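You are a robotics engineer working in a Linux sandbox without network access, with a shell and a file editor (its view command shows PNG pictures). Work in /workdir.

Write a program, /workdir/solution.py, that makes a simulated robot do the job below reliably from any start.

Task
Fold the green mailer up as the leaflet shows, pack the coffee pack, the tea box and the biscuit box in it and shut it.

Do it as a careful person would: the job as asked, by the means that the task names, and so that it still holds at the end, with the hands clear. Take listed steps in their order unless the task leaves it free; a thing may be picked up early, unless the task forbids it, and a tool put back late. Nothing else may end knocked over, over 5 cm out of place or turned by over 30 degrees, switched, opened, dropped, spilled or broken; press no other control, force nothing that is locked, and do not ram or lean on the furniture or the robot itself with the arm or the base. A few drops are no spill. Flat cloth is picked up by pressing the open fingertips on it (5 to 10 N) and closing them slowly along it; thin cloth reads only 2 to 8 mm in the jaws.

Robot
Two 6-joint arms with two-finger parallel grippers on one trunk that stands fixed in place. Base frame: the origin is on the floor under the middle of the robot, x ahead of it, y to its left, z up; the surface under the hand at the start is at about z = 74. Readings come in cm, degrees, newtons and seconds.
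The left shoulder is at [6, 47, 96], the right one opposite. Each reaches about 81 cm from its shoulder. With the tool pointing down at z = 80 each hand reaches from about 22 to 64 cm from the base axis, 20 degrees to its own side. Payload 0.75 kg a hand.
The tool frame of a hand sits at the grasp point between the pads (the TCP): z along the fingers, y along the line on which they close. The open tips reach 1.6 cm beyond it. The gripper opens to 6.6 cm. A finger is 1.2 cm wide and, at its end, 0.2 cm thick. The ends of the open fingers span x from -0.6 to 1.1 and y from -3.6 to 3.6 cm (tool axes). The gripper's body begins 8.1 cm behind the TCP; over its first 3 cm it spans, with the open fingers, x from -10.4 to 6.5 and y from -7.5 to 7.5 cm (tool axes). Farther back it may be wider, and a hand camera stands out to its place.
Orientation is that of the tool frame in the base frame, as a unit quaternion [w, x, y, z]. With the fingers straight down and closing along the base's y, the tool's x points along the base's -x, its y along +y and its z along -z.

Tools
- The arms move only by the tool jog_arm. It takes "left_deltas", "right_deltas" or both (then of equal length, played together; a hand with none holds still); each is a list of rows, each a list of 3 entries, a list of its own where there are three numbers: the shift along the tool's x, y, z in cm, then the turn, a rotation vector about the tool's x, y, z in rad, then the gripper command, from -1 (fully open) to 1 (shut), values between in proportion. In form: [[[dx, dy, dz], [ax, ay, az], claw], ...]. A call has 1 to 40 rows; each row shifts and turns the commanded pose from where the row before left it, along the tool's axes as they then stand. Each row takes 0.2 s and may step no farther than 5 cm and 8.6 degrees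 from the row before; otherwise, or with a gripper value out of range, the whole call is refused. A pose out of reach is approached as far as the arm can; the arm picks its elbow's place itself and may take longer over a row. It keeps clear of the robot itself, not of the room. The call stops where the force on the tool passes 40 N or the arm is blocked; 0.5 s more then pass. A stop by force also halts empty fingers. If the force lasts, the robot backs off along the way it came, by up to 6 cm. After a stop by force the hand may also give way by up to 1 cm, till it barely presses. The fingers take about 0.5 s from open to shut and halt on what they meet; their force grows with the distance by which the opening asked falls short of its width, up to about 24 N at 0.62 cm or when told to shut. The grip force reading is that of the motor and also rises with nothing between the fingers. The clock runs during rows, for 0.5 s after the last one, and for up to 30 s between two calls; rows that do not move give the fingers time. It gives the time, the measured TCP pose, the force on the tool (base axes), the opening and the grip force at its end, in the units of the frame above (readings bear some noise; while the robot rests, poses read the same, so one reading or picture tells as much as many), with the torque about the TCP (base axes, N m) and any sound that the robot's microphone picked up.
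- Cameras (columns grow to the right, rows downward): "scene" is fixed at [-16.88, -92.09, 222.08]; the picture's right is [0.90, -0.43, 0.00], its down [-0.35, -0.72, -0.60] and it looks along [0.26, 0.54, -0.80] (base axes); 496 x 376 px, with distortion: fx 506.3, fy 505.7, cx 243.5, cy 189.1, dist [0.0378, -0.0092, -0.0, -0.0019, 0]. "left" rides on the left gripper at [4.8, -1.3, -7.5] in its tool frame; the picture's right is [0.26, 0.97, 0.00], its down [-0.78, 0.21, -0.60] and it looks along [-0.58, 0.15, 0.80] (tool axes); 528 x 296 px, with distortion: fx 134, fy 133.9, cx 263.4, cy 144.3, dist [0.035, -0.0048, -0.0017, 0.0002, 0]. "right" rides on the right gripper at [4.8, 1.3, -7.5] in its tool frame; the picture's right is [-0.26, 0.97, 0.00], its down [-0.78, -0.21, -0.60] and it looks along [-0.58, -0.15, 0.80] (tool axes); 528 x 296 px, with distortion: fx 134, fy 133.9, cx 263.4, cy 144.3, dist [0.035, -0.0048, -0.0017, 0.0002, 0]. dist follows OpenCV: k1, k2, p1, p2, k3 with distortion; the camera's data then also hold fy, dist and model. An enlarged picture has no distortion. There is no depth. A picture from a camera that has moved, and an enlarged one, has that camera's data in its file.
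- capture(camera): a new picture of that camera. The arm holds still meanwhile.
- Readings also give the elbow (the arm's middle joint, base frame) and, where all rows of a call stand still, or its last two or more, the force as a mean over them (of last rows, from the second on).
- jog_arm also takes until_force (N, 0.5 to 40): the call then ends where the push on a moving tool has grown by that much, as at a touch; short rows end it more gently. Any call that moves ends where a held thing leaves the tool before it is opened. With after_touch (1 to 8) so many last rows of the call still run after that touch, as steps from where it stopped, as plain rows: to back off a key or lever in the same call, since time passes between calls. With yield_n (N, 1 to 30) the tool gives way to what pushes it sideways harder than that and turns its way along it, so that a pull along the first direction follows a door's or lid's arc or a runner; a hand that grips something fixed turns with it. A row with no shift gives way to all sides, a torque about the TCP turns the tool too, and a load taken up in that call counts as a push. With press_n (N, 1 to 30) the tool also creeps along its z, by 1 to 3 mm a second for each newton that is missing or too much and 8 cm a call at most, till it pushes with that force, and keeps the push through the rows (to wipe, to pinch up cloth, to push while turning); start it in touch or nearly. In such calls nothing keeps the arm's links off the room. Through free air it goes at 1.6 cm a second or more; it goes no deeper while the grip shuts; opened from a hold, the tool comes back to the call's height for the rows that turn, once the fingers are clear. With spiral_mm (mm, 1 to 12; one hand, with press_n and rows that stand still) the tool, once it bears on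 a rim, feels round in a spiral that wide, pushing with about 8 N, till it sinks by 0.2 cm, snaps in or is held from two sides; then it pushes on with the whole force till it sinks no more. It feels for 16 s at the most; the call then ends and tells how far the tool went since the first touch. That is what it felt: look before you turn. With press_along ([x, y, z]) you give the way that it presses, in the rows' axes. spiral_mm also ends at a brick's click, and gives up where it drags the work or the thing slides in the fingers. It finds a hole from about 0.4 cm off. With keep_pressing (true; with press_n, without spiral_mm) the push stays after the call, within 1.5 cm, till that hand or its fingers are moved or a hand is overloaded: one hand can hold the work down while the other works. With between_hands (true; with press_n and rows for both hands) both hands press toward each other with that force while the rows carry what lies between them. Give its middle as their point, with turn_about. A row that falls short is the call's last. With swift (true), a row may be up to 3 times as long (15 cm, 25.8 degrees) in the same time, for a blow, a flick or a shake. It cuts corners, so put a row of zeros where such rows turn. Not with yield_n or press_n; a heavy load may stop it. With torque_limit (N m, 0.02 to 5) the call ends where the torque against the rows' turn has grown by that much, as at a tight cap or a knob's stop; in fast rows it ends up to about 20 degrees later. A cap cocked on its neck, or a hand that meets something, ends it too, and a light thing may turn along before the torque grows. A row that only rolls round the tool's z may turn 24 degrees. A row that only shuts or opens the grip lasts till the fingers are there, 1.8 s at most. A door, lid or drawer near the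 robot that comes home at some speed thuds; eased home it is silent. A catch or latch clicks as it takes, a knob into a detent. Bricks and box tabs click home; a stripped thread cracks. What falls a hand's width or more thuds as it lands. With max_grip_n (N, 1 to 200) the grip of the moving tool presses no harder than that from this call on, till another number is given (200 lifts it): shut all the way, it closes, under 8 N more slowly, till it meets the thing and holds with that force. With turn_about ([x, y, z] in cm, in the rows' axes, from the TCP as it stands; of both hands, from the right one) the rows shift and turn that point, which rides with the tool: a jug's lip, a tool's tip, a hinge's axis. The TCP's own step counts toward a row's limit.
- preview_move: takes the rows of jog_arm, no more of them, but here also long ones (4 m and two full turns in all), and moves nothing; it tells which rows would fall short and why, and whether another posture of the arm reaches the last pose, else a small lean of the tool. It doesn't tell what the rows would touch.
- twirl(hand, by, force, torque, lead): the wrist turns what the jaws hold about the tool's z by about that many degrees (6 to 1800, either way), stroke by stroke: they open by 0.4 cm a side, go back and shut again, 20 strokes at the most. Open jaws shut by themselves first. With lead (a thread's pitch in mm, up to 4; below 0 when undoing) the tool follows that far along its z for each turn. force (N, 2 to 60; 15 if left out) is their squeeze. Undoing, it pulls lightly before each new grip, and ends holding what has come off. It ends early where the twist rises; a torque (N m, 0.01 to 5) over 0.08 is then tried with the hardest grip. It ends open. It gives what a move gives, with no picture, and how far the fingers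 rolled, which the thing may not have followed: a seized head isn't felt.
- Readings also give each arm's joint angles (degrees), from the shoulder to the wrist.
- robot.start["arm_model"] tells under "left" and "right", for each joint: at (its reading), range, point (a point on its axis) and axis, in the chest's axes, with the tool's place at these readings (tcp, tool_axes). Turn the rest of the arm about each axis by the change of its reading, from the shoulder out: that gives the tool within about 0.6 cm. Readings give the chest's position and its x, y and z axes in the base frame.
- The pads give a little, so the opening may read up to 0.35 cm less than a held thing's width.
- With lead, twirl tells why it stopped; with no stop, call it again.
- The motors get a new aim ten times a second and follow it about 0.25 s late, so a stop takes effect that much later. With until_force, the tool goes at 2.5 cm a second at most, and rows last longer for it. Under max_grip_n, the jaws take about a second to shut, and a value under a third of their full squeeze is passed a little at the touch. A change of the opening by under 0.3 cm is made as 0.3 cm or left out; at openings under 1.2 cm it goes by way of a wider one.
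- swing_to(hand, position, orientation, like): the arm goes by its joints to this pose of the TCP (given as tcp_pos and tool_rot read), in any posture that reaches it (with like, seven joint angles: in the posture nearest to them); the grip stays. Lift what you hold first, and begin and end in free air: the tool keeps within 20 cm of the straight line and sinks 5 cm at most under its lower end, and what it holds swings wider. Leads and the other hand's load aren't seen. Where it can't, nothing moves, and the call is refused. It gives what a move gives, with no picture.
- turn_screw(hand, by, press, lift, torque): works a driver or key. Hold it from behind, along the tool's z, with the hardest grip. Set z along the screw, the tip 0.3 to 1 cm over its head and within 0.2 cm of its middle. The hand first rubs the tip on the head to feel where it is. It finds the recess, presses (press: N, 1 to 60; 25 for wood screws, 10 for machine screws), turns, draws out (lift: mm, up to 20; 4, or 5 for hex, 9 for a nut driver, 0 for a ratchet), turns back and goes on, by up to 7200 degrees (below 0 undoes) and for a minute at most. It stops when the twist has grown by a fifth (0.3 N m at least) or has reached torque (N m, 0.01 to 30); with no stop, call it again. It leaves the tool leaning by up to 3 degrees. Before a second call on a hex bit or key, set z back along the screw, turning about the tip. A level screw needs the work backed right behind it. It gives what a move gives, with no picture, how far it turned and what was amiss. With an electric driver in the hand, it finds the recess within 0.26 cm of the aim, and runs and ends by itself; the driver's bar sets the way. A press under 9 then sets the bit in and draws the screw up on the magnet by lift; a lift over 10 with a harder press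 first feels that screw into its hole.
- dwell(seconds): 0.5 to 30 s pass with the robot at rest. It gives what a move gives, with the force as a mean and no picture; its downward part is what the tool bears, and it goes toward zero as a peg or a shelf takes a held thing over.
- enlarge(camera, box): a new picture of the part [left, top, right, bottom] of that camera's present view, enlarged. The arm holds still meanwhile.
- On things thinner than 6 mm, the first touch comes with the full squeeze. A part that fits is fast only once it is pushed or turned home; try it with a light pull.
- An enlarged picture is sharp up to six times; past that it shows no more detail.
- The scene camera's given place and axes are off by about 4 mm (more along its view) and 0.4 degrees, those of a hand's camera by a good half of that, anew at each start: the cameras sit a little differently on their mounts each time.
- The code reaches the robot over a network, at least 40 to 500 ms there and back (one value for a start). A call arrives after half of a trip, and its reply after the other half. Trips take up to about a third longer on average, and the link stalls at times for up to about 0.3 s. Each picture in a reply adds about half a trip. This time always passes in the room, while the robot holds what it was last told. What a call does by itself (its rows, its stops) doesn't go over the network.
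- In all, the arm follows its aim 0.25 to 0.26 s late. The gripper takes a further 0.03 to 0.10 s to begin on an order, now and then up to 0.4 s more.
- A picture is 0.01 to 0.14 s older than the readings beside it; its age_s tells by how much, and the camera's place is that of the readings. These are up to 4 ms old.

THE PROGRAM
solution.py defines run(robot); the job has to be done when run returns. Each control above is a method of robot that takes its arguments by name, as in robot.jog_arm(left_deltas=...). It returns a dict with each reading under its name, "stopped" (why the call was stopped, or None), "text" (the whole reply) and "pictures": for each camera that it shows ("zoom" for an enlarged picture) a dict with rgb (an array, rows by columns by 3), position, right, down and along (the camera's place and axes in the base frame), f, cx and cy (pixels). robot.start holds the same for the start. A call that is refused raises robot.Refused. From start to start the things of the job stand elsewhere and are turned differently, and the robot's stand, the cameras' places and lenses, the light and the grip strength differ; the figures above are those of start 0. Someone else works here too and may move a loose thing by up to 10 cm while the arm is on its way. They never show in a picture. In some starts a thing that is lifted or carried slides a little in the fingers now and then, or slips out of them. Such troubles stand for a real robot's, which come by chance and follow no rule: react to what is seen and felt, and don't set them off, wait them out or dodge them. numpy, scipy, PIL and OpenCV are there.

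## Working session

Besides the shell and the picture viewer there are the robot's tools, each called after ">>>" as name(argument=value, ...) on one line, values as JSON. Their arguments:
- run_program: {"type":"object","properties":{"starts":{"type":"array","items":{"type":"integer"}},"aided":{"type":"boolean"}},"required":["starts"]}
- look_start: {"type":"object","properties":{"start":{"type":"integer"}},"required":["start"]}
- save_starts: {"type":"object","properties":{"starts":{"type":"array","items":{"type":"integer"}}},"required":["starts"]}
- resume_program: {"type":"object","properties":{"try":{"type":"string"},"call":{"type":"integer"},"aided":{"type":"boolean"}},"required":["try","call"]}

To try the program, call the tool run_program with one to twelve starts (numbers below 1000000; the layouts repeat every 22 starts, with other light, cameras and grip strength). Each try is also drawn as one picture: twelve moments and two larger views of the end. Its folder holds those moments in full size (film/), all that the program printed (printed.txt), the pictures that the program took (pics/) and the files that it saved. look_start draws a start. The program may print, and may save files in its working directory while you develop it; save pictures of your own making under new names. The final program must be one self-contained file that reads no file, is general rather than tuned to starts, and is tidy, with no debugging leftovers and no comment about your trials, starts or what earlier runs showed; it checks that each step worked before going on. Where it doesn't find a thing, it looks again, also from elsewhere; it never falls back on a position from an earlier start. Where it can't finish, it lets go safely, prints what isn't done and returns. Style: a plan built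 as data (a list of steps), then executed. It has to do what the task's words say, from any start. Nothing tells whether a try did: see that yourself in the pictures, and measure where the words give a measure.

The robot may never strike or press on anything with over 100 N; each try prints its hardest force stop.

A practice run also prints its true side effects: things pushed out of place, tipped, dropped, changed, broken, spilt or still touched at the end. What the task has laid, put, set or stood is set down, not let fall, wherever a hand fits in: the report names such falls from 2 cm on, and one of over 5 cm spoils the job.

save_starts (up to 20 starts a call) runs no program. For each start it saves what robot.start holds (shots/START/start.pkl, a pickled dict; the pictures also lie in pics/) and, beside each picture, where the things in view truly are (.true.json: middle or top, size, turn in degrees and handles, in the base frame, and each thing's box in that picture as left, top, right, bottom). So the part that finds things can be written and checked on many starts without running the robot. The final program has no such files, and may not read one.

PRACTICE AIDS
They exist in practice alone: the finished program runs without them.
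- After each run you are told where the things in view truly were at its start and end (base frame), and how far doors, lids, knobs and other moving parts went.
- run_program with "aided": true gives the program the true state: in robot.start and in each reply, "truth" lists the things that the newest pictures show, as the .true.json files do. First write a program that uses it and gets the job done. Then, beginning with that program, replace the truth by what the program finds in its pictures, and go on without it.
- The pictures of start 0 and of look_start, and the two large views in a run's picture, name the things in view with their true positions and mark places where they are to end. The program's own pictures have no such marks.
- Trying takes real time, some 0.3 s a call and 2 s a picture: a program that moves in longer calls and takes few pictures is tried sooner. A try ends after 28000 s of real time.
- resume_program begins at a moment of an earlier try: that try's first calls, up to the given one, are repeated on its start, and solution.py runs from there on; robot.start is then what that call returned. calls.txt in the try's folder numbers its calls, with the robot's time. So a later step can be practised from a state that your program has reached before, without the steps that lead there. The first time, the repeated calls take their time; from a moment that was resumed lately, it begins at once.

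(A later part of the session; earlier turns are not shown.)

```bash
cd /workdir && cat src/b_box.py src/c_see.py src/d_skill.py src/dev.py
```

```text
# ---------------------------------------------------------------- the mailer

CARD = 0.3
Panel = namedtuple('Panel', 'parent pivot axis outline')


def blank_panels():
    """The panels of the flat blank, each with the crease on which it hangs."""
    def both(half):
        return np.array(half + [(u, -v) for u, v in half[::-1]])

    notch = [(-12.45 + 1.07 * cos(a), 1.07 * sin(a)) for a in (15, 45, 70, 90)]
    corner = [(27.75 + 2.3 * sin(a), 6.45 + 2.3 * cos(a)) for a in (0, 22, 45, 68, 90)]
    ear = np.array([(6.45, 10.02), (6.47, 15.33), (6.87, 15.7), (10.65, 15.7), (11.95, 13.2), (12.13, 10.02)])
    wing = np.array([(12.65, 9.25), (12.82, 10.08), (13.25, 10.92), (14.02, 11.92), (14.8, 12.58),
                     (16.12, 13.58), (17.7, 14.55), (21.87, 14.55), (23.72, 9.25)])
    outer = np.array([(-6.28, 10.3), (-6.28, 16.65), (6.28, 16.65), (6.28, 10.3)])
    top = np.array([(-5.85, 16.65), (-5.83, 17.32), (5.83, 17.32), (5.85, 16.65)])
    inner = np.array([(-5.83, 17.32), (-5.58, 23.42), (5.58, 23.42), (5.83, 17.32)])
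    panels = {
        'floor': Panel(None, None, None, both([(-6.15, 10.3), (6.15, 10.3)])),
        'front wall': Panel('floor', (-6.15, 0), Y, both(notch + [(-12.45, 10.02), (-6.15, 10.02)])),
        'back wall': Panel('floor', (6.15, 0), -Y, both([(6.15, 10.02), (12.45, 10.02)])),
        'lid': Panel('back wall', (12.45, 0), -Y, both([(12.45, 9.25), (24.42, 9.25)])),
        'flap': Panel('lid', (24.42, 0), -Y, both([(24.42, 8.75)] + corner)),
    }
    for side, s in SIDE.items():
        panels[side + ' front ear'] = Panel('front wall', (0, s * 10.0), s * X, ear * (-1, s))
        panels[side + ' back ear'] = Panel('back wall', (0, s * 10.0), s * X, ear * (1, s))
        panels[side + ' wing'] = Panel('lid', (0, s * 9.18), s * X, wing * (1, s))
        panels[side + ' outer wall'] = Panel('floor', (0, s * 10.32), s * X, outer * (1, s))
        panels[side + ' wall top'] = Panel(side + ' outer wall', (0, s * 16.62), s * X, top * (1, s))
        panels[side + ' inner wall'] = Panel(side + ' wall top', (0, s * 17.32), s * X, inner * (1, s))
    return panels


PANELS = blank_panels()


class Mailer:
    """Where the mailer lies and how far each of its creases is folded."""

    def __init__(self, x, y, yaw, folds=None):
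        self.place = vec(x, y, yaw)
        self.origin, self.R = vec(x, y, TABLE), turn(Z, yaw)
        self.folds = {**dict.fromkeys(PANELS, 0.0), **(folds or {})}

    def but(self, folds):
        return Mailer(*self.place, {**self.folds, **folds})

    def point(self, *uvw):
        return self.origin + self.R @ vec(*uvw)

    def local(self, p):
        return (p - self.origin) @ self.R

    def frames(self):
        """For each panel, the turn and shift from the flat blank to the base frame."""
        frames = {}
        for name, panel in PANELS.items():
            if panel.parent is None:
                frames[name] = self.R, self.origin
                continue
            R, pivot = turn(panel.axis, self.folds[name]), vec(*panel.pivot, CARD / 2)
            R0, t0 = frames[panel.parent]
            frames[name] = R0 @ R, t0 + R0 @ (pivot - R @ pivot)
        return frames

    def pose(self, uvw, R, grip=SHUT, finger=0, push=(0, 0, 0)):
        """The tool pose that puts a fingertip at a point, point and axes in the box frame.

        finger is 1 or -1 for the finger on that side of the tool's y, 0 for the middle."""
        R = self.R @ R
        return Pose(self.point(*uvw) - R @ fingertip(grip, finger), R, grip, self.R @ vec(*push))


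# ---------------------------------------------------------------- pictures

class View:
    """A picture with the place and axes (right, down, along) of its camera."""

    def __init__(self, picture, arm=None, q=None):
        self.rgb = np.asarray(picture['rgb'], np.float32)
        self.focus = vec(picture['f'], picture.get('fy', picture['f']))
        self.centre = vec(picture['cx'], picture['cy'])
        self.dist = np.zeros(5) if picture.get('dist') is None else np.array(picture['dist'], float)
        self.given = (np.array(picture['position'], float),
                      np.column_stack([picture[k] for k in ('right', 'down', 'along')]).astype(float))
        self.arm, self.q = arm, q
        self.camera = self.given
        if arm:
            p, R = arm.read_pose(q)
            self.mount = R.T @ (self.given[0] - p), R.T @ self.given[1]
            self.camera = self.on_hand(arm.errors)

    def on_hand(self, errors):
        """The camera's true place and axes, for given errors of the arm that bears it."""
        p, R = self.arm.true_pose(self.q, errors)
        return p + R @ (self.mount[0] + errors[14:17]), R @ turn_by(errors[11:14]) @ self.mount[1]

    def nudged(self, by):
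        return self.camera[0] + by[:3], turn_by(by[3:]) @ self.camera[1]

    def project(self, points, camera=None):
        origin, axes = camera or self.camera
        d = (points - origin) @ axes
        depth = np.maximum(d[..., 2], 1e-3)
        x, y = d[..., 0] / depth, d[..., 1] / depth
        k1, k2, p1, p2, k3 = self.dist
        r2 = np.minimum(x * x + y * y, 6.0)
        s = 1 + r2 * (k1 + r2 * (k2 + r2 * k3))
        bent = np.stack([x * s + 2 * p1 * x * y + p2 * (r2 + 2 * x * x),
                         y * s + p1 * (r2 + 2 * y * y) + 2 * p2 * x * y], -1)
        return bent * self.focus + self.centre

    def colours(self, pixels):
        """Colours at pixel positions; black outside the picture."""
        at = [pixels[..., 1], pixels[..., 0]]
        return np.stack([map_coordinates(self.rgb[..., c], at, order=1) for c in range(3)], -1)


def is_green(rgb):
    return rgb[..., 1] - np.maximum(rgb[..., 0], rgb[..., 2]) > 0.11 * (rgb[..., 1] + 12)


def panel_edges(spacing=0.5):
    """Points along the panels' outlines: panel number, place and outward direction in the blank."""
    samples = []
    for i, panel in enumerate(PANELS.values()):
        middle = panel.outline.mean(0)
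        for a, b in zip(panel.outline, np.roll(panel.outline, -1, 0)):
            out = unit([b[1] - a[1], a[0] - b[0]])
            out *= np.sign(out @ (a - middle))
            count = max(1, int(np.linalg.norm(b - a) / spacing))
            samples += [(i, *(a + (b - a) * t), *out) for t in (np.arange(count) + 0.5) / count]
    samples = np.array(samples)
    flat = np.zeros((len(samples), 1))
    return samples[:, 0].astype(int), np.hstack([samples[:, 1:3], flat]), np.hstack([samples[:, 3:], flat])


EDGE_PANEL, EDGE_AT, EDGE_OUT = panel_edges()
HULLS = [ConvexHull(panel.outline).equations for panel in PANELS.values()]
Match = namedtuple('Match', 'panel at pixel normal')


def placed(frames, panel, at):
    """Points of the flat blank, carried along by their panels."""
    turns, shifts = map(np.array, zip(*frames.values()))
    return np.einsum('nij,nj->ni', turns[panel], at) + shifts[panel]


def first_hit(frames, origin, rays):
    """Along each ray, the number of the first panel that it meets (-1: none) and how far it is."""
    which, far = np.full(len(rays), -1), np.full(len(rays), np.inf)
    for i, ((R, t), hull) in enumerate(zip(frames.values(), HULLS)):
        o, d = (origin - t) @ R, rays @ R
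        s = (CARD / 2 - o[2]) / np.where(np.abs(d[:, 2]) < 1e-9, 1e-9, d[:, 2])
        meets = ((o[:2] + s[:, None] * d[:, :2]) @ hull[:, :2].T + hull[:, 2]).max(1) < 0.1
        meets &= (s > 0) & (s < far)
        which[meets], far[meets] = i, s[meets]
    return which, far


def silhouette(view, mailer, camera):
    """The edge points that stand out against the room: panel, place, pixel and outward normal."""
    frames, origin = mailer.frames(), camera[0]
    middle = EDGE_AT + Z * CARD / 2
    points = placed(frames, EDGE_PANEL, middle)
    out, along, up = (placed(frames, EDGE_PANEL, middle + d) - points for d in (EDGE_OUT, np.cross(EDGE_OUT, Z), Z))
    rays = points - origin
    far = np.linalg.norm(rays, axis=1, keepdims=True)
    beside = np.cross(along, rays)
    beside *= np.sign((beside * out).sum(1, keepdims=True)) / np.linalg.norm(beside, axis=1, keepdims=True)
    free = rays @ camera[1][:, 2] > 0.4 * far[:, 0]
    for gap in (0.25, 0.25 + 2.5 * far / view.focus[0]):
        free &= first_hit(frames, origin, rays + beside * gap)[0] < 0
    face = np.sign((beside * up).sum(1, keepdims=True)) * CARD / 2
    points, at = (points + face * up)[free], (middle + face * Z)[free]
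    pixel = view.project(points, camera)
    run = view.project(points + 0.05 * along[free], camera) - pixel
    normal = run[:, ::-1] * (1, -1) / (np.linalg.norm(run, axis=1, keepdims=True) + 1e-9)
    normal *= np.sign(((view.project(points + 0.05 * beside[free], camera) - pixel) * normal).sum(1, keepdims=True))
    return Match(EDGE_PANEL[free], at, pixel, normal)


def match_edges(view, mailer, reach, camera=None):
    """Finds where the green ends within so many pixels of the mailer's silhouette."""
    guess = silhouette(view, mailer, camera or view.camera)
    steps = np.arange(-reach - 3, reach + 3.01, 0.5)
    colours = view.colours(guess.pixel[:, None] + steps[None, :, None] * guess.normal[:, None])
    found, offsets = [], []
    for i, (g, c) in enumerate(zip(is_green(colours), colours)):
        ends = [k for k in np.flatnonzero(g[:-1] & ~g[1:]) if 6 <= k < len(g) - 7
                and g[k - 5:k].all() and not g[k + 2:k + 7].any() and c[k + 6].sum() > 1.25 * c[k - 5].sum()]
        if ends:
            k = min(ends, key=lambda k: abs(steps[k]))
            rise = c[k + 6] - c[k - 5]
            share = np.clip((c[k - 5:k + 7] - c[k - 5]) @ rise / (rise @ rise), 0, 1)
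            found.append(i)
            offsets.append(steps[k + 6] - 0.5 * (share.sum() - 0.5))
    panel, at, pixel, normal = (a[np.array(found, int)] for a in guess)
    return Match(panel, at, pixel + normal * np.reshape(offsets, (-1, 1)), normal)


def misfit(view, frames, match, camera=None):
    return ((view.project(placed(frames, match.panel, match.at), camera) - match.pixel) * match.normal).sum(1)


def tamed(errors, scale):
    """Errors with the weight of the large ones cut down."""
    return np.sign(errors) * scale * np.sqrt(np.log1p((errors / scale) ** 2))


def find_blank(views):
    """Searches the table for the flat blank; gives it with the share of it that shows green."""
    cell = 0.5
    xs, ys = np.arange(-20, 100, cell), np.arange(-65, 65, cell)
    grid = np.stack(np.meshgrid(xs, ys, [TABLE + CARD], indexing='ij'), -1)[:, :, 0]
    evidence = np.zeros(grid.shape[:2], np.float32)
    for view in views:
        rgb = view.colours(view.project(grid))
        evidence += np.where(is_green(rgb), 1.0, np.where(rgb.sum(-1) > 330, -1.0, 0.0))
    evidence, best = np.clip(evidence, -1, 1), (-np.inf, None)
    for yaw in range(-180, 180, 3):
        shape = np.zeros((129, 129), np.float32)
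        for panel in PANELS.values():
            cells = panel.outline @ turn(Z, yaw)[:2, :2].T / cell + 64
            cv2.fillPoly(shape, [np.round(cells[:, ::-1]).astype(np.int32)], 1.0)
        area = shape.sum()
        shape -= 0.6 * (cv2.dilate(shape, np.ones((9, 9))) - shape)
        score = cv2.matchTemplate(evidence, shape, cv2.TM_CCORR) / area
        i, j = np.unravel_index(score.argmax(), score.shape)
        if score[i, j] > best[0]:
            best = score[i, j], Mailer(xs[i + 64], ys[j + 64], yaw)
    return best[1], best[0]


def calibrate(arms, views, mailer):
    """Fits both arms' errors and the blank's place to pictures of the flat blank."""
    def unpack(x):
        return Mailer(*x[:3]), {h: x[3 + 17 * i:20 + 17 * i] for i, h in enumerate(HANDS)}

    def residuals(x):
        m, errors = unpack(x)
        frames = m.frames()
        edges = [misfit(v, frames, match, v.on_hand(errors[v.arm.name])) for v, match in zip(views, matches)]
        return np.concatenate([tamed(0.5 * np.concatenate(edges), scale), (x[:3] - mailer.place) / 3] + [errors[h] / Arm.SPREAD for h in HANDS])

    x = np.concatenate([mailer.place] + [arms[h].errors for h in HANDS])
    for reach, scale in ((18, 3.0), (12, 1.5), (6, 0.7), (3, 0.4), (2, 0.3)):
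        m, errors = unpack(x)
        matches = [match_edges(v, m, reach, v.on_hand(errors[v.arm.name])) for v in views]
        x = least_squares(residuals, x, method='lm', max_nfev=8 * len(x), xtol=1e-4, ftol=1e-4).x
    m, errors = unpack(x)
    for h in HANDS:
        arms[h].errors = errors[h]
    for v in views:
        v.camera = v.on_hand(v.arm.errors)
    return m, [misfit(v, m.frames(), match) for v, match in zip(views, matches)]


def fit_mailer(views, mailer, loose=None, spread=(1.0, 1.0, 3.0), reaches=(12, 7, 4, 2)):
    """Fits the mailer's place, and the folds named in loose (name: spread), to pictures."""
    loose = loose or {}
    start = np.r_[mailer.place, [mailer.folds[n] for n in loose]]
    spread = np.r_[spread, list(loose.values())]

    def unpack(x):
        return Mailer(*x[:3], {**mailer.folds, **dict(zip(loose, x[3:]))})

    def residuals(x):
        frames = unpack(x).frames()
        edges = np.concatenate([misfit(v, frames, match) for v, match in zip(views, matches)])
        return np.r_[tamed(0.5 * edges, reach / 6), (x - start) / spread]

    x = start
    for reach in reaches:
        matches = [match_edges(v, unpack(x), reach) for v in views]
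        x = least_squares(residuals, x, method='lm', xtol=1e-4, ftol=1e-4).x
    return unpack(x)


# ---------------------------------------------------------------- skills

DOWN = lean(180, 0)
SURVEY = [(44, 19, 100, 29, 30, -18), (31, 10, 120, 60, 35, 15), (46, 33, 73, 37, 45, -74),
          (23, 26, 95, 55, 51, -115), (55, 40, 48, 3, 80, -78), (45, 9, 114, 0, 50, 20),
          (58, 32, 73, 4, 67, 10), (44, 24, 91, 10, 36, 86), (62, 20, 104, -35, 32, 115)]


def mirrored(hand, R):
    """Tool axes given for the left hand, for either hand."""
    m = np.diag([1.0, SIDE[hand], 1.0])
    return m @ R @ m


def parked(hand, grip=SHUT):
    return Pose(vec(25, 42 * SIDE[hand], 108), DOWN, grip)


import pickle, os, builtins, traceback, time
np.set_printoptions(precision=2,suppress=True,linewidth=200)
_log=open('log.txt','w')
def print(*a):
    _log.write(' '.join(str(v) for v in a)+'\n'); _log.flush()
ABBR={'green mailer '+k:k for k in PANELS}
for _s in HANDS: ABBR[f'green mailer {_s} lid wing']=_s+' wing'
ABBR['green mailer tuck flap']='flap'
def short(n): return ''.join(w[0] for w in n.split()).upper() if ' ' in n else n.upper()
class Dev(Rig):
    def __init__(s,robot):
        s.n=0; s.truth={}; s.seen=[]; s.npic=0; Rig.__init__(s,robot); s.note(robot.start)
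    def note(s,r):
        if r.get('truth'):
            s.seen=[t['name'] for t in r['truth']]
            for t in r['truth']: s.truth[t['name']]=t
    def call(s,name,**a):
        r=Rig.call(s,name,**a); s.n+=1; s.note(r)
        if 0: REC.append({h:(s.joints(h),s.goal[h],s.way[h],s.arms[h].lag.expect(s.arms[h].load(s.goal[h]),s.way[h]),r[h+'_ft_force'],r[h+'_torque']) for h in HANDS})
        extra=[l for l in r['text'].split('\n') if not l.startswith(('time:','left_','right_','chest','stop')) and 'joints allow' not in l]
        if r.get('stopped'): print('  STOP',s.n,r['stopped'][:90])
        if extra and name in('jog_arm','swing_to','dwell'): print('  TEXT',s.n,extra)
        return r
    def mark(s,name,**more):
        d={k:v for k,v in s.__dict__.items() if k not in('robot','now','arms')}
        d['arms']={h:(a.errors,a.lag.__dict__) for h,a in s.arms.items()}; d['more']=more
        pickle.dump(d,open(f'state_{name}.pkl','wb')); print(f'MARK {name} call {s.n}')
    def load(s,path):
        d=pickle.load(open(path,'rb'))
        for h,(e,l) in d.pop('arms').items(): s.arms[h].errors=e; s.arms[h].lag.__dict__.update(l)
        s.__dict__.update(d); return d['more']
    def cap(s,c='scene'):
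        r=s.call('capture',camera=c); p=r['pictures'][c]
        v=View(p) if c=='scene' else View(p,s.arms[c],s.joints(c))
        if c=='scene': s.scene={k:w for k,w in p.items() if k!='rgb'}
        return v
    def zoom(s,P,rad):
        v=View({**s.scene,'rgb':np.zeros((2,2,3))}); q=v.project(np.asarray(P,float)); w=rad*v.focus[0]/np.linalg.norm(P-v.camera[0])
        b=[max(0,q[0]-w*1.32),max(0,q[1]-w),min(496,q[0]+w*1.32),min(376,q[1]+w)]
        return View(s.call('enlarge',camera='scene',box=[int(v) for v in b])['pictures']['zoom'])
    def see(s,m,cams=HANDS,tag=''):
        V=[]
        for c in cams: V.append(s.cap(c)); s.angles(tag+c[0])
        m=fit_mailer(V,m.but(s.folds())); print('    place',m.place)
        pickle.dump(([(v.rgb.astype(np.uint8),{k:w for k,w in v.__dict__.items() if k not in('rgb','arm')}) for v in V],m.place,m.folds),open(f'see_{s.n}.pkl','wb'))
        return m
    def folds(s): return {ABBR[n]:t['now'] for n,t in s.truth.items() if 'now' in t and n in ABBR}
    def angles(s,tag=''):
        o=''
        for n in s.seen:
            t=s.truth[n]
            if 'now' in t and abs(t['now']-s.__dict__.setdefault('said',{}).get(n,0))>0.9: o+=f" {short(ABBR.get(n,n))}={t['now']:.0f}"; s.said[n]=t['now']
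            elif n=='green mailer': o=f" M={t['centre'][:2]} {t['yaw']+90:.0f}"+(f" TILT={t['tilt']}" if t['tilt'] else '')+o
        print('   ',tag,o)
    def true_box(s):
        t=s.truth['green mailer']; return Mailer(*(vec(*t['centre'][:2],t['yaw']+90)+s.__dict__.get('off',vec(.25,-.45,-.3))),s.folds())
    def st(s,m,h,finger=0,tag=''):
        a,b=s.pose(h),s.target(h); o=fingertip(a.grip,finger)
        print(f"{tag} #{s.n} {h[0]} tip={m.local(a.p+a.R@o)} goal={m.local(b.p+b.R@o)} F={(s.force(h)@m.R).round(0)} w={s.gap(h)}")
REC=[]
def run(robot):
    try: main(Dev(robot))
    except Exception: print(traceback.format_exc()[-900:])
    pickle.dump(REC,open('rec.pkl','wb'))
```

```bash
cd /workdir && cat lib.py
```

```text
def poke(x,m,h,at,out,r,top=45,N=12):
    """at: point on the crease (u,v); out: azimuth of the free edge"""
    d=vec(cos(out),sin(out),0); R=lean(out,22,-90*SIDE[h]); f=SIDE[h]; c=vec(*at,0)
    E=lambda rad,w,push=(0,0,0):m.pose(c+d*rad+Z*w,R,OPEN,f,push)
    r+=0.1
    x.move({h:E(r+.8,6)},by_joints=True)
    x.move({h:[E(r+.8,1),E(r+.8,0.05),E(r+.8,0.05,-2*Z)]},step=1.5,rest=1); x.st(m,h,f)
    x.move({h:[E(r,0.05,-2*Z),E(r,0.05,-N*d-2*Z)]},step=0.3,rest=1); x.st(m,h,f)
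    x.move({h:[E(r*cos(t),0.15+r*sin(t),-N*(d*cos(t)+Z*sin(t))+2*(Z*cos(t)-d*sin(t))*(t>0)) for t in np.linspace(0,top,9)]},step=0.4,rest=1); x.st(m,h,f)
    x.move({h:[E(r*cos(top),0.15+r*sin(top)),E((r+1.5)*cos(top),0.15+(r+1.5)*sin(top)),E(r+2,6)]},step=1.5)
def hold(x,m,h,u,v,R,F=20):
    x.move({h:m.pose((u,v,8),R)},by_joints=True)
    x.move({h:[m.pose((u,v,1.5),R),m.pose((u,v,.35),R),m.pose((u,v,.35),R,push=(0,0,-F))]},step=2,rest=1)
def release(x,h,up=8):
    t=x.target(h); x.move({h:[t,t._replace(p=t.p+Z*up)]})
def drag(x,m,to,v=8,u=-1,F=15,ln=28):
    P=lambda mm,h,w,push=0:mm.pose((u,SIDE[h]*v,w),lean(90*SIDE[h],ln),push=(0,0,-push))
    x.move({h:P(m,h,8) for h in HANDS},by_joints=True)
    x.move({h:[P(m,h,1.5),P(m,h,.35),P(m,h,.35,F)] for h in HANDS},step=2,rest=1)
    for h in HANDS: x.st(m,h)
    ms=[Mailer(*(m.place+(vec(*to)-m.place)*t),m.folds) for t in np.linspace(0,1,9)[1:]]
    x.move({h:[P(mm,h,.35,F) for mm in ms] for h in HANDS},step=1,turn_step=3,rest=1)
    for h in HANDS: x.st(ms[-1],h)
    x.move({h:[P(ms[-1],h,.35),P(ms[-1],h,10)] for h in HANDS})
    return ms[-1]
def fork(m,th,v=-10,w=0):
    sp=np.interp(th,[15,90],[90,0])
    return m.pose(vec(6.15,0,.15)+turn(-Y,th)@vec(13.2,v,0.1)+Z*w,lean(-90,58,sp),OPEN,-1)
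def flatpush(m,th,v=None,w=0):
    v=np.interp(th,[90,130],[-9.3,-7]) if v is None else v
    return m.pose(vec(6.15,0,.15)+turn(-Y,th)@vec(9.5,v,-0.3)+Z*w,lean(-90,np.interp(th,[90,150],[55,25]),0))
def look(x,tag,names,cam='scene'):
    x.cap(cam); t=x.truth; f=x.folds()
    print(tag,f"#{x.n} t={x.now['time']:.0f}",{short(k):(f[k] if any(ABBR.get(n)==k for n in x.seen) else f'({f.get(k)})') for k in names},t['green mailer']['centre'],t['green mailer']['yaw']+90,t['green mailer']['tilt'])
def arc(m,h,at,out,f):
    """E(th,r): lower fingertip behind a panel hinged at `at`, whose free edge points to azimuth out."""
    d=vec(cos(out),sin(out),0); c=vec(*at,.15); R0=lean(out,22,-90*f)
    def E(th,r,N=0,up=0,dw=0,R=R0,grip=OPEN,back=0.1):
        a,n=d*cos(th)+Z*sin(th),Z*cos(th)-d*sin(th)
        return m.pose(c+a*r-n*back+Z*dw,R,grip,f,-N*a+up*n)
    return E
def bite(x,m,h,E,r,N,f):
    r+=0.1
    x.move({h:E(0,r+.8,dw=6)},by_joints=True)
    x.move({h:[E(0,r+.8,dw=1),E(0,r+.8),E(0,r+.8,0,-2)]},step=1.5,rest=1); x.st(m,h,f)
    x.move({h:[E(0,r,0,-2),E(0,r,N,-2)]},step=0.3,rest=1); x.st(m,h,f)
    x.move({h:[E(t,r,N,2*(t>0),back=0) for t in np.linspace(0,40,8)]},step=0.4,rest=1); x.st(m,h,f)
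def resync(x):
    for h in HANDS: x.swing(h,x.target(h))
def earpose(m,h,end,phi,r=4.6,hh=3.2,gap=0.8,dw=0):
    """end: -1 front, 1 back"""
    s=SIDE[h]; a=m.folds['front wall' if end<0 else 'back wall']
    up,inw=vec(end*cos(a),0,sin(a)),vec(-end*sin(a),0,cos(a))
    e,n=s*Y*cos(phi)+inw*sin(phi),inw*cos(phi)-s*Y*sin(phi)
    if end>0: hh=np.interp(phi,[0,50],[2.0,hh]); r=np.interp(phi,[-70,-30,20],[7,5,r]); gap=np.interp(phi,[-70,-30],[0,gap])
    tip=vec(end*6.15,s*10,.15)+up*hh+e*r-n*gap
    K=FRONT_KEYS if end<0 else BACK_KEYS
    R=mirrored(h,tilt(*[np.interp(phi,K[:,0],K[:,i]) for i in (1,2,3)]))
    return m.pose(tip-R[:,2]*dw,R)
FRONT_KEYS=np.array([(-20,-3,12,105),(60,-5,17,105),(100,-8,16,90),(130,-4,14,90),(160,-2,14,90)])
BACK_KEYS=np.array([(-60,-17,55,-35),(-20,-16,54,-30),(30,-16,53,-18),(100,-15,53,0),(130,-19,51,13),(160,-28,48,25)])
def tilt(tu,tv,roll):
    """wrist displaced toward (tu,tv) degrees; roll = azimuth to which the block points when upright"""
    return turn_by([-tv,tu,0])@turn(Z,roll)@DOWN
def e2(s,t): return vec(0,s*cos(t),sin(t))
def chain(h): return [h+' outer wall',h+' wall top',h+' inner wall',h+' front ear',h+' back ear','front wall','back wall','lid']
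def rollpose(m,h,lo,up,u=-1.5,tu=0):
    """lo, up: (v,w) of the outer and of the inner fingertip, v given for the left side"""
    s=SIDE[h]; d=vec(*up)-vec(*lo); gap=min(np.linalg.norm(d)-0.2,6.6); ln=np.degrees(np.arctan2(d[1],-d[0]))
    R=mirrored(h,turn(Y,tu)@lean(90,ln,-90))
    return m.pose((u,s*lo[0],lo[1]),R,grip_for(gap),s)

EARS=['left back ear','right back ear','left front ear','right front ear','front wall','back wall','lid']
def ear(x,m,h,end,top=152,wait=10,**k):
    o=OTHER[h]; name=h+(' front ear' if end<0 else ' back ear')
    a=m.folds[name]; P=lambda p,**kk: earpose(m,h,end,p,**{**k,**kk})
    s=P(a-25,dw=4); x.move({h:s._replace(p=s.p+Z*4)},by_joints=True)
    x.move({h:[s,P(a-25)]+[P(p) for p in np.arange(a-8,90,10)]},step=1.5,rest=1)
    look(x,name+' 90',EARS,h)
    x.move({h:[P(p) for p in np.linspace(95,top,7)]},step=1.5,rest=1)
    x.call('dwell',seconds=wait)
    look(x,name+' top',EARS,h)
    s=P(80); x.move({h:[P(p) for p in np.linspace(top-10,80,7)]+[s._replace(p=s.p+Z*7)]},step=1.5,rest=1)
    look(x,name+' rest',EARS,h)
def clamp_pose(m,h,grip=SHUT,vh=4,w=3.6,ln=30,fw=90,dw=0,F=0):
    R=turn(Y,fw-90)@mirrored(h,lean(90,ln,180)); up=vec(-cos(fw),0,sin(fw))
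    return m.pose(vec(-6.15,SIDE[h]*vh,.15)+up*w-R[:,2]*dw,R,grip,0,(0,0,-F))
def clamp(x,m,h):
    a=m.folds['front wall']; g=grip_for(3.5)
    x.move({h:clamp_pose(m,h,g,fw=(a+90)/2,dw=9)},by_joints=True)
    x.move({h:[clamp_pose(m,h,g,fw=(a+90)/2)]},step=1.5,rest=1)
    x.move({h:[clamp_pose(m,h,grip_for(2),fw=85),clamp_pose(m,h,grip_for(1),fw=88),clamp_pose(m,h,SHUT)]},step=.5,rest=3)
    x.st(m,h); return m.but({'front wall':90})
def unclamp(x,m,h):
    g=grip_for(3.5)
    x.move({h:[clamp_pose(m,h,g)]},rest=3)
    x.move({h:[clamp_pose(m,h,g,fw=84),clamp_pose(m,h,g,fw=84,dw=9)]},step=2)
def carry(x,m,h,to):
    m1=Mailer(*to,m.folds); x.move({h:[clamp_pose(Mailer(*(m.place+(m1.place-m.place)*t)),h) for t in (.25,.5,.75,1)]},step=1.5,turn_step=3,rest=1); x.move({h:clamp_pose(m1,h,F=6)}); return m1
def bwtip(th,r,v,back=0.2): return vec(6.15,0,.15)+turn(-Y,th)@vec(r,v,-back)
def bwpress(m,th,F=0,dw=0,v=3,r=5.2): return m.pose(bwtip(th,r,v,np.interp(th,[92,120],[1,.2]))+Z*dw,tilt(30,30,20),push=(0,0,-F))
def ups(x,m,F=30):
    hold(x,m,'left',19.8,5,lean(90,20))
    poke(x,m,'right',(19.8,-9.18),-90,5.37)
    release(x,'left'); m=x.see(m)
    hold(x,m,'left',-2.5,6,lean(90,30))
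    K=lambda *a:fork(m,*a)
    x.move({'right':[K(0,-16,5),K(0,-16,1),K(0,-16)]},rest=1)
    x.move({'right':K(0)},step=1,rest=1)
    N=['back wall','lid','right wing','left back ear','right back ear']
    def go(a,b): x.move({'right':[K(t) for t in np.linspace(a,b,int(abs(a-b)/8)+2)[1:]]},rest=1)
    go(0,92); x.call('dwell',seconds=6); go(92,45)
    release(x,'left',10); hold(x,m,'left',3,19.5,lean(90,40))
    go(45,134); look(x,'134',N)
    release(x,'left',12)
    x.mark('fork134',m=m.place)
    return ups2(x,m,F)
def ups2(x,m,F=30):
    K=lambda *a:fork(m,*a); N=['back wall','lid','right wing','left back ear','right back ear']
    x.move({'left':bwpress(m,134,dw=8)},by_joints=True)
    x.move({'left':[bwpress(m,134,dw=1),bwpress(m,134),bwpress(m,138,8)]},step=1.5,rest=1)
    x.move({'right':[K(134,-19),K(134,-22,4)]})
    hold(x,m,'right',3,-19.5,lean(-90,40))
    x.move({'left':[bwpress(m,145,20),bwpress(m,150,F)]},step=.5,rest=1); x.st(m,'left'); look(x,150,N)
    x.call('dwell',seconds=6); look(x,'held',N); x.st(m,'left')
    x.call('dwell',seconds=12); look(x,'held',N); x.st(m,'left')
    x.move({'left':[bwpress(m,t) for t in (150,135,120,105,92,85)]+[bwpress(m,85,v=14,dw=6)]},step=1); look(x,'back',N,'left')
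    release(x,'right',10); return x.see(m)
def front(x,m,F=30):
    N=['front wall','left front ear','right front ear','back wall']
    hold(x,m,'left',1.5,13,lean(90,45),F=26)
    def E(th,r,*a,v=None,F=0,**k):
        P=arc(m,'right',(-6.15,np.interp(th,[50,110],[6,2.8])),180,1)(th,r,*a,grip=0,**k)
        return P._replace(push=P.push-F*Z)
    bite(x,m,'right',E,6.3,10,1); look(x,'bite',N,'right')
    x.move({'right':[E(45,5.6,3,1),E(55,5.2),E(70,5),E(80,5),E(90,5)]},step=0.6,rest=1); look(x,'90',N,'right')
    x.move({'right':[E(t,5,back=.2) for t in (100,110,120,134)]},step=0.6,rest=1); look(x,'134',N,'right'); x.st(m,'right',1)
    x.call('dwell',seconds=10); look(x,'held',N)
    x.move({'right':[E(t,5) for t in (120,100,72)]+[E(72,5,dw=8)]}); look(x,'back',N,'right')
    release(x,'left',10); return x.see(m)

def sweep(x,m,h,wait=6):
    s=SIDE[h]; C=chain(h); R=mirrored(h,lean(90,22,-90))
    P=lambda v,w,u=0:m.pose((u,s*v,w),R,0,s)
    E0=arc(m,h,(0,s*16.95),90*s,s); E=lambda *a,**k:E0(*a,grip=0,**k)
    bite(x,m,h,E,6.47,7,s); look(x,'bite',C,h)
    x.move({h:[P(*p) for p in [(19.5,4.4,0),(16,7,-1),(12,9.3,-1.5),(8.5,10,-2)]]},step=1.2,rest=1); look(x,'up',C,h)
    x.move({h:[P(*p) for p in [(6.2,8.8,-2.5),(5.2,6.4,-2.5),(5.5,5.0,-2.5)]]},step=1.2,rest=1); look(x,'over',C,h)
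    x.call('dwell',seconds=wait)
    x.move({h:[P(5.2,6.4,-2.5),P(6.2,8.8,-2.5),P(8.5,10.2,-2.5),P(12,11,-2.5),P(15,14,-2.5)]},step=1.5,rest=1); look(x,'rest',C,h)
def roll(x,m,h,u=-3.4):
    C=chain(h); Q=lambda lo,up:rollpose(m,h,lo,up,u=u)
    x.move({h:[Q((18,12),(14,17.5)),Q((18,5),(14,10.5)),Q((16,3.5),(12,9)),Q((10.7,3.5),(6.7,9))]},step=2)
    for lo,up in [((10.7,3.5),(5.8,6.6)),((10.7,3.5),(6.3,4.5)),((10.7,3.3),(7.6,3.3)),((10.7,3.0),(8.5,3.0)),((10.7,3.0),(9.1,3.0)),((10.2,3.0),(9.8,3.0))]:
        x.move({h:Q(lo,up)},step=0.7,turn_step=4,rest=3); look(x,f"{up} gap {x.gap(h)} {x.now[h+'_gripper_force']}",C,h)
    x.move({h:Q((11.5,3.0),(7.5,3.0))},rest=4); look(x,'open',C,h)
    x.move({h:[Q((12,3.0),(8,3.0)),Q((12,13),(8,13))]}); look(x,'up',C,h)


def hold2(x,m,h,u,v,R,F=28,g=OPEN):
    P=lambda w,push=(0,0,0): m.pose((u,v,w),R,g,0,push)
    x.move({h:P(8)},by_joints=True)
    x.move({h:[P(1.5),P(.35),P(.35,(0,0,-F))]},step=2,rest=1)
    return lambda fu,fv=0: P(.35,(fu,fv,-F))
def prise(x,m,h,E,r,f,N=10,top=32,brace=None):
    r+=0.1; o=OTHER[h]
    x.move({h:[E(0,r+.9,dw=1),E(0,r+.9),E(0,r+.9,0,-2)]},step=1.5,rest=1)
    x.move({h:[E(0,r,0,-2)]},step=0.3)
    x.move({h:E(0,r,N,-2),**({o:brace(N*.7)} if brace else {})},step=0.3,rest=2); x.st(m,h,f)
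    for a,b in ((0,7),(7,15),(15,top)):
        x.move({h:([E(0,r,N,up) for up in (-1.5,-1,-.5,0,.5)] if a==0 else [])+[E(t,r,N,min(1+t/4,4),back=.1) for t in np.linspace(a,b,8)[1:]]},rest=2); x.st(m,h,f); look(x,b,['front wall'],h)
    x.move({h:[E(top,r),E(top,r+1.5),E(0,r+1.5,dw=2)],**({o:brace(0)} if brace else {})},step=1)
def front(x,m,F=30):
    N=['front wall','left front ear','right front ear','back wall']; h='right'
    def E(th,r,*a,v=None,F=0,**k):
        P=arc(m,'right',(-6.15,np.interp(th,[50,110],[7.5,2.8])),180,1)(th,r,*a,**k)
        return P._replace(push=P.push-F*Z)
    t=x.target(h); x.move({h:t._replace(p=t.p+vec(-10,-4,4))})
    H=hold2(x,m,'left',-.5,10,lean(90,45))
    x.move({h:E(0,7.3,dw=6)},by_joints=True)
    for i in range(3):
        prise(x,m,h,E,6.3,1,N=17,brace=lambda n:H(-n)); m=x.see(m,[h]); a=m.folds['front wall']
        if a>7: break
    assert a>7
    release(x,'left',5); H=hold2(x,m,'left',2.4,13.5,lean(90,45),g=-.3)
    G=lambda *a,**k:E(*a,grip=0,**k)
    x.move({h:[G(0,7.5,dw=.2),G(0,6.0,dw=.2),G(10,5.8),G(25,5.5),G(40,5.2),G(55,5.1),G(70,5),G(80,5),G(90,5)]},step=0.8,rest=1); look(x,'90',N,h)
    x.move({h:[G(t,5,back=.2) for t in (100,110,120,134,140)]},step=0.6,rest=1); look(x,'134',N,h); x.st(m,h,1)
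    x.call('dwell',seconds=10); look(x,'held',N)
    x.move({h:[G(t,5) for t in (120,100,72)]+[G(72,5,dw=8)]}); look(x,'back',N,h)
    release(x,'left',10); return x.see(m)


def roll(x,m,h,u=-2.6,tu=-12):
    C=chain(h); Q=lambda lo,up:rollpose(m,h,lo,up,u=u,tu=tu)
    def L(tag): x.st(m,h); look(x,f"{tag} gap {x.gap(h)} {x.now[h+'_gripper_force']}",C,h)
    x.move({h:[Q((18,12),(14,17.5)),Q((18,5),(14,10.5)),Q((16,3.5),(12,9)),Q((10.7,3.5),(6.7,9))]},step=2)
    x.move({h:[Q(*k) for k in [((10.7,3.5),(5.8,6.6)),((10.7,3.3),(5.6,4.6)),((10.7,2.6),(5.9,2.9)),((10.7,1.9),(6.8,1.9)),((10.7,1.6),(7.7,1.6)),((10.7,1.6),(8.6,1.6))]]},step=0.5,turn_step=3,rest=1); L('8.6')
    P=Q((10.1,1.6),(9.9,1.6))
    x.move({h:P},rest=4); L('shut')
    x.call('jog_arm',**{h+'_deltas':[[[0,0,0],[0,0,0],1]]*3},max_grip_n=10)
    x.move({h:P._replace(push=-26*Z)},rest=4); L('down')
    x.call('jog_arm',**{h+'_deltas':[[[0,0,0],[0,0,0],grip_for(3)]]*3},max_grip_n=200); x.grip[h]=grip_for(3)
    x.move({h:[Q((11.6,1.6),(8.4,1.6)),Q((11.6,10),(8.4,10))]},rest=1); L('up')
def seat(x,m,h):
    C=chain(h); s=SIDE[h]; R=mirrored(h,turn(Y,-15)@lean(90,0,180))
    P=lambda w,F=0:m.pose((-2,9.7*s,w),R,SHUT,0,(0,0,-F))
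    x.move({h:P(11)},by_joints=True); x.move({h:P(8)},rest=1); x.st(m,h)
    for F in (10,25):
        x.move({h:P(6.7,F)},step=.5,rest=3); x.st(m,h); look(x,f'seat {F}',C,h)
    x.move({h:[P(6.7),P(12)]},rest=2); look(x,'seated',C,h)
```

```bash
cd /workdir && cat plan.py viz.py env.py e.py; ls runs old shots v
```

```text
exec(open('/workdir/viz.py').read()); exec(open('/workdir/lib.py').read())
_h={}
def cloud(h,g):
    k=(h,round(g,2))
    if k not in _h:
        P=hand_parts(h,g); pts=[];lab=[]
        for n,v in P.items():
            c=surf(v,0.6 if n.startswith('f') else 1.1); pts.append(c); lab+=[n]*len(c)
        _h[k]=np.vstack(pts),np.array(lab)
    return _h[k]
def pdist(frames,pts,names):
    o={}
    for (n,(R,t)),H in zip(frames.items(),HULLS):
        if n not in names: continue
        l=(pts-t)@R; e=np.maximum((l[:,:2]@H[:,:2].T+H[:,2]).max(1),0); o[n]=np.hypot(e,l[:,2]-.15)-.15
    return o
def clear(m,h,P,touch=(),other=None,tiprad=2.0,frames=None,near=None):
    """min clearance; finger points within tiprad of the tip are ignored for the panels in touch"""
    q=ARMS[h].joints_for(P.p,P.R,near)
    if q is None: return -9,'reach',None
    c,lab=cloud(h,P.grip); pts=P.p+c@P.R.T; frames=frames or m.frames()
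    fin=np.char.startswith(lab,'f'); tip=c[:,2]>1.6-tiprad
    best=(9,'')
    names=[n for n in PANELS if abs(frames[n][0][2,2])<0.9999]
    for n,d in pdist(frames,pts,names).items():
        if n in touch: d=np.where(fin,9,d)
        else: d=np.where(tip,d+1,d)
        i=d.argmin()
        if d[i]<best[0]: best=(d[i],lab[i]+'-'+short(n))
    for d,n in ((np.where(fin,9,pts[:,2]-74.3),'table'),(np.linalg.norm(np.maximum(0,np.stack([pts[:,0]-17.2,pts[:,2]-84.2],1)),axis=1)-2.5,'plate'),((62+(pts[:,2]-74)*.68-pts[:,0])*.83-1,'leaflet')):
        i=d.argmin()
        if d[i]<best[0]: best=(d[i],lab[i]+'-'+n)
    if other is not None:
        d=other.query(pts,distance_upper_bound=8)[0]-1.5; i=d.argmin()
        if d[i]<best[0]: best=(d[i],lab[i]+'-other')
    a=ARMS[h]; mg=np.minimum(q-a.LOW,a.HIGH-q).min()/5
    if mg<best[0]: best=(mg,'joint')
    if abs(q[4])/6<best[0]: best=(abs(q[4])/6,'singular')
    return best[0],best[1],q
def tree(h,P): c,_=cloud(h,P.grip); return cKDTree(P.p+c@P.R.T)
def tilt(tu,tv,roll):
    """wrist displaced toward (tu,tv) degrees; roll = azimuth to which the block points when upright"""
    return turn_by([-tv,tu,0])@turn(Z,roll)@DOWN
def scan(keys,h,grip=SHUT,finger=0,rolls=range(-180,180,30),tus=range(-48,49,12),tvs=range(-48,49,12),cap=2.5,top=6,other=None):
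    """keys: list of (m,tip,touch); best constant-roll paths"""
    T=[(a,b) for a in tus for b in tvs if np.hypot(a,b)<=58]; T=np.array(T,float); out=[]
    D=np.linalg.norm(T[:,None]-T[None],axis=2)
    FR=[k[0].frames() for k in keys]
    for roll in rolls:
        S=[[clear(m,h,m.pose(tip,tilt(a,b,roll),grip,finger),touch,other,frames=fr) for a,b in T] for (m,tip,touch),fr in zip(keys,FR)]
        C=np.array([[(cap-min(s[0],cap))**2*10 for s in r] for r in S])+0.002*np.linalg.norm(T,axis=1)
        acc=C[0]; back=[]
        for c in C[1:]:
            M=acc[None]+0.004*D**2; back.append(M.argmin(1)); acc=M.min(1)+c
        i=acc.argmin(); path=[i]
        for b in back[::-1]: path.append(b[path[-1]])
        path=path[::-1]
        out.append((acc.min(),roll,[(tuple(T[i].astype(int).tolist()),round(float(S[k][i][0]),1),S[k][i][1]) for k,i in enumerate(path)]))
    for o in sorted(out,key=lambda o:o[0])[:top]: print(f'{o[0]:.1f} roll',o[1],' '.join(f'{t}{c}{w if c<cap else ""}' for t,c,w in o[2]))
def trace(h,items,other=None,tag=''):
    """items: (label,m,Pose,touch)"""
    q=None;o=[];Q=[]
    for l,m,P,touch in items:
        c,w,q1=clear(m,h,P,touch,other,near=q)
        o.append(f'{l}:{c:.1f}'+(w if c<2.5 else ''))
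        if q1 is not None: q=q1; Q.append(q)
    Q=np.array(Q); print(tag,' '.join(o)); print('   q',Q.min(0).round(),Q.max(0).round(),'step',np.abs(np.diff(Q,axis=0)).max(0).round())
def scan2(keys,h,grip=SHUT,finger=0,rolls=range(-180,180,30),tus=range(-36,37,12),tvs=range(-54,19,9),cap=2.5,top=4,other=None):
    T=np.array([(a,b,r) for a in tus for b in tvs for r in rolls if np.hypot(a,b)<=60],float)
    S=[];Q=[];C=[]
    for m,tip,touch in keys:
        fr=m.frames(); s=[clear(m,h,m.pose(tip,tilt(*t),grip,finger),touch,other,frames=fr) for t in T]; S.append(s)
        Q.append(np.array([e[2] if e[2] is not None else np.full(6,999.) for e in s])); C.append(np.array([(cap-min(e[0],cap))**2*10 for e in s]))
    acc=C[0]; back=[]
    for k in range(1,len(keys)):
        D=((Q[k][:,None,3:]-Q[k-1][None,:,3:])**2).sum(2); M=acc[None]+0.002*D; back.append(M.argmin(1)); acc=M.min(1)+C[k]
    done=[]
    for i in acc.argsort():
        if T[i][2] in done: continue
        done.append(T[i][2]); path=[i]
        for b in back[::-1]: path.append(b[path[-1]])
        print(f'{acc[i]:.1f}',' '.join(f'{tuple(T[j].astype(int).tolist())}{S[k][j][0]:.1f}{S[k][j][1] if S[k][j][0]<cap else ""}' for k,j in enumerate(path[::-1])))
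        if len(done)>=top: break
from scipy.optimize import minimize
def refine(keys,h,K,grip=SHUT,finger=0,other=None,cap=2.5,smooth=0.002,rounds=3):
    """coordinate descent on (tu,tv,roll) per key; keys=[(list of m,tip,touch)]"""
    K=np.array(K,float); FR=[[m.frames() for m in k[0]] for k in keys]
    def one(i,t,near):
        ms,tip,touch=keys[i]; r=[clear(m,h,m.pose(tip,tilt(*t),grip,finger),touch,other,frames=f,near=near) for m,f in zip(ms,FR[i])]
        return min(r,key=lambda r:r[0])
    R=[];q=None
    for i in range(len(K)): R.append(one(i,K[i],q)); q=R[-1][2] if R[-1][2] is not None else q
    def cost(i,r):
        if r[2] is None: return 1e9
        return (cap-min(r[0],cap))**2*10+sum(smooth*((r[2]-R[j][2])[3:]**2).sum() for j in (i-1,i+1) if 0<=j<len(K) and R[j][2] is not None)
    for st in [12,12,6,6,6,3,3][:4+rounds]:
        for i in range(len(K)):
            for d in np.vstack([np.diag([1,1,2]),-np.diag([1,1,2])]):
                t=K[i]+d*st; r=one(i,t,R[i][2])
                if cost(i,r)<cost(i,R[i]): K[i]=t; R[i]=r
    print(f'{sum(cost(i,r) for i,r in enumerate(R)):.0f}',' '.join(f'{tuple(k.astype(int).tolist())}{r[0]:.1f}{r[1] if r[0]<cap else ""}' for k,r in zip(K,R)))
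    print('     q',[r[2][3:].round().astype(int).tolist() for r in R if r[2] is not None]); return K
exec(open('/workdir/env.py').read())
A=lambda *a: np.array(a,float)
ARMS={h:Arm(h) for h in HANDS}
from scipy.spatial import ConvexHull,cKDTree
from PIL import Image
import itertools
def boxpts(x,y,z): return np.array(list(itertools.product(x,y,z)),float)
def hand_parts(h,g):
    w=3.3*(1-g)/2; P={}
    for s in (1,-1):
        f=np.vstack([boxpts((-0.4,0.8),(w,w+0.2),(1.6,)),boxpts((-2.3,1.6),(w+0.1,w+2.55),(-3.5,)),boxpts((-2.9,2.6),(w+0.1,w+2.6),(-5,)),boxpts((-2,2),(w+.1,w+2.3),(-8.1,))])
        f[:,1]*=s; P['fing+' if s>0 else 'fing-']=f
    P['rail']=np.vstack([boxpts((-1.8,1.8),(-7.5,7.5),(-8.1,-10.3)),boxpts((-3.6,3.3),(-3,3),(-8.6,-10.3))])
    c=-1.3*SIDE[h]
    P['cam']=boxpts((3,6.5),(c-1.2,c+1.2),(-7.3,-9.7))
    P['body']=boxpts((-3.6,2.2),(-2.5,2.5),(-10.3,-13.5))
    P['d405']=np.vstack([boxpts((-10.4,),(-2.2,2.2),(-8.4,)),boxpts((-11.4,),(-2.2,2.2),(-10.6,)),boxpts((-6.5,),(-2.2,2.2),(-10.3,-13)),boxpts((-3.6,),(-1.5,1.5),(-11.5,-13.2))])
    P['wrist']=boxpts((-2.6,2.6),(-2.6,2.6),(-13.5,-22))
    return P
def surf(pts,d=0.4):
    H=ConvexHull(pts); o=[]
    for t in H.simplices:
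        a,b,c=pts[t]; n=int(max(np.linalg.norm(a-b),np.linalg.norm(a-c),np.linalg.norm(b-c))/d)+1
        i,j=np.meshgrid(range(n+1),range(n+1)); m=i+j<=n
        o.append(a+np.outer(i[m]/n,b-a)+np.outer(j[m]/n,c-a))
    o=np.vstack(o); _,k=np.unique(np.round(o/(d*0.6)),axis=0,return_index=True); return o[k]
_c={}
def hand_cloud(h,p,R,g):
    key=(h,round(g,2))
    if key not in _c: _c[key]={n:surf(v,0.25 if n.startswith('f') else 0.45) for n,v in hand_parts(h,g).items()}
    C={n:p+v@R.T for n,v in _c[key].items()}
    k=ARMS[h].joints_for(p,R)
    if k is not None:
        E,W=ARMS[h].links(k)[:2]; d=unit(W-E); y=unit(np.cross(d,Z)); F=np.column_stack([np.cross(y,d),y,d])
        if 'fa' not in _c: _c['fa']=surf(np.vstack([boxpts((-3,3),(-3.2,3.2),(-11,2)),boxpts((-1.8,1.8),(-1.8,1.8),(-30,))]),0.8)
        C['forearm']=W+_c['fa']@F.T
    return C,k
_pp={}
def panel_cloud(B,ang):
    T=B.but(ang).frames(); C={}
    for n,(par,piv,ax,poly) in PANELS.items():
        if n not in _pp:
            po=np.array(poly,np.float32); lo=po.min(0); hi=po.max(0)
            g=[(u,v,0.15) for u in np.linspace(lo[0],hi[0],int((hi[0]-lo[0])/.25)+2) for v in np.linspace(lo[1],hi[1],int((hi[1]-lo[1])/.25)+2) if cv2.pointPolygonTest(po,(float(u),float(v)),True)>-0.02]
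            _pp[n]=np.array(g)
        R,t=T[n]; C[n]=_pp[n]@R.T+t
    return C
def check(B,ang,left=None,right=None,lim=1.5,tag='',out=True):
    PC=panel_cloud(B,ang); trees={n:cKDTree(v) for n,v in PC.items()}
    H={}; msg=[]
    for h,t in (('left',left),('right',right)):
        if t is None: continue
        C,k=hand_cloud(h,*t[:3]); H[h]=C
        msg.append(f"{h[0]}:q={k.round(0) if k is not None else 'UNREACH'}")
        for n,c in C.items():
            if c[:,2].min()-74<lim and not n.startswith('f'): msg.append(f"{h[0]}.{n}-table {c[:,2].min()-74:.1f}")
            d=np.linalg.norm(np.maximum(0,np.stack([c[:,0]-17.2,c[:,2]-84.2],1)),axis=1).min()
            if d<lim: msg.append(f"{h[0]}.{n}-PLATE {d:.1f}")
            d=((62+ (c[:,2]-74)*0.68-c[:,0])*0.83).min()
            if d<lim+1: msg.append(f"{h[0]}.{n}-LEAFLET {d:.1f}")
            for m,tr in trees.items():
                d=tr.query(c,distance_upper_bound=lim+0.2)[0].min()-0.15
                if d<lim: msg.append(f"{h[0]}.{n}-{short(m)} {d:.1f}")
    if len(H)==2:
        best=(99,)
        for n,c in H['left'].items():
            tr=cKDTree(c)
            for m,e in H['right'].items():
                d=tr.query(e[::2],distance_upper_bound=12)[0].min()
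                if d<best[0]: best=(round(float(d),1),n,m)
        msg.append(f"HH {best}")
    if out: print(tag,'; '.join(msg))
    return PC,H
def draw(B,ang,left=None,right=None,views=((-90,0),(0,0),(180,90)),S=9,cen=None,size=(520,400),tag=''):
    PC,H=check(B,ang,left,right,out=False)
    pts=[];col=[]
    rs=np.random.RandomState(1)
    for n,c in PC.items(): pts.append(c); col.append(np.tile(A(40,140,70)+rs.uniform(-35,60,3),(len(c),1)))
    for h,C in H.items():
        for n,c in C.items(): pts.append(c); col.append(np.tile((A(200,70,70) if h=='right' else A(70,90,210))+rs.uniform(-45,45),(len(c),1)))
    pl=np.array([(17,y,z) for y in np.arange(-40,40,.5) for z in np.arange(79,84.1,.5)]); pts.append(pl); col.append(np.tile(A(90,90,90),(len(pl),1)))
    pts=np.vstack(pts);col=np.vstack(col).clip(0,255); ims=[]
    cen=B.point(0,0,9) if cen is None else cen
    for az,el in views:
        d=A(np.cos(np.radians(az))*np.cos(np.radians(el)),np.sin(np.radians(az))*np.cos(np.radians(el)),np.sin(np.radians(el)))
        r=A(-np.sin(np.radians(az)),np.cos(np.radians(az)),0); u=np.cross(d,r)
        q=pts-cen; x=(q@r*S+size[0]/2).astype(int); y=(size[1]/2-q@u*S).astype(int); z=q@d; o=np.argsort(z)
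        im=np.full((size[1],size[0],3),255,np.uint8); dep=np.full(im.shape[:2],-99.)
        for dx in range(3):
            for dy in range(3):
                xx=x[o]+dx-1;yy=y[o]+dy-1;m=(xx>=0)&(xx<size[0])&(yy>=0)&(yy<size[1])
                zz=z[o][m]; k=zz>dep[yy[m],xx[m]]
                im[yy[m][k],xx[m][k]]=col[o][m][k]; dep[yy[m][k],xx[m][k]]=zz[k]
        cv2.putText(im,f'{tag} az{az} el{el}',(3,12),0,0.4,(0,0,0)); ims.append(im)
    return np.hstack(ims)
def save(ims): Image.fromarray(np.vstack(ims)).save('/workdir/v/a.png')
import sys
exec(''.join(open('/workdir/src/'+f).read() for f in ('a_core.py','b_box.py','c_see.py','d_skill.py','dev.py')).replace("_log=open('log.txt','w')","_log=sys.stdout"))
from PIL import Image
def main(x):
    m=Mailer(*x.load('/workdir/runs/040_start5/state_swept.pkl')['m']); m=m.but(x.folds()); h='left'; o='right'
    x.move({o:x.target(o)._replace(push=-6*Z)},rest=2)
    roll(x,m,h); seat(x,m,h); x.mark('left',m=m.place)
    x.move({h:parked(h)},by_joints=True)
    unclamp(x,m,o); x.move({o:parked(o)},by_joints=True); look(x,'free',EARS); m=m.but(x.folds())
    h,o,s='right','left',-1
    m=clamp(x,m,o); m=carry(x,m,o,(42,-2,-12*s))
    x.move({h:m.pose((-3,s*19,16),mirrored(h,lean(90,15,-90)))},by_joints=True)
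    m=x.see(m,[h])
    sweep(x,m,h); x.mark('swept',m=m.place)
    roll(x,m,h); seat(x,m,h); x.move({h:parked(h)},by_joints=True)
    m=carry(x,m,o,(42,-2,0)); unclamp(x,m,o); x.move({o:parked(o)},by_joints=True); look(x,'free',EARS)
    x.mark('tray',m=m.place); x.zoom(m.point(0,0,8),20)
old:
cal1.py
cal2.py
fr1.py
fr2.py
fr3.py
geo0.py
kin.py
lay.py
lib.py
model.py
rect.py
sil.py
top.py
viz.py

runs:
002_start10
003_start5
004_start5
005_start5
006_start5
007_start5
008_start5
009_start5
010_start5
011_start5
012_start5
013_start5
014_start5
015_start5
016_start5
017_start5
018_start5
019_start5
020_start5
021_start5
022_start5
023_start5
024_start5
025_start5
026_start5
027_start5
028_start5
029_start5
030_start5
031_start5
032_start5
033_start5
034_start5
035_start5
036_start5
037_start5
038_start5
039_start5
040_start5
041_start5
042_start5
043_start5
044_start5
045_start5

shots:
0
1
10
11
12
13
14
15
16
17
18
19
2
3
4
5
6
7
8
9

v:
a.png
cal1.pkl
m.png
rect_raw.png
```

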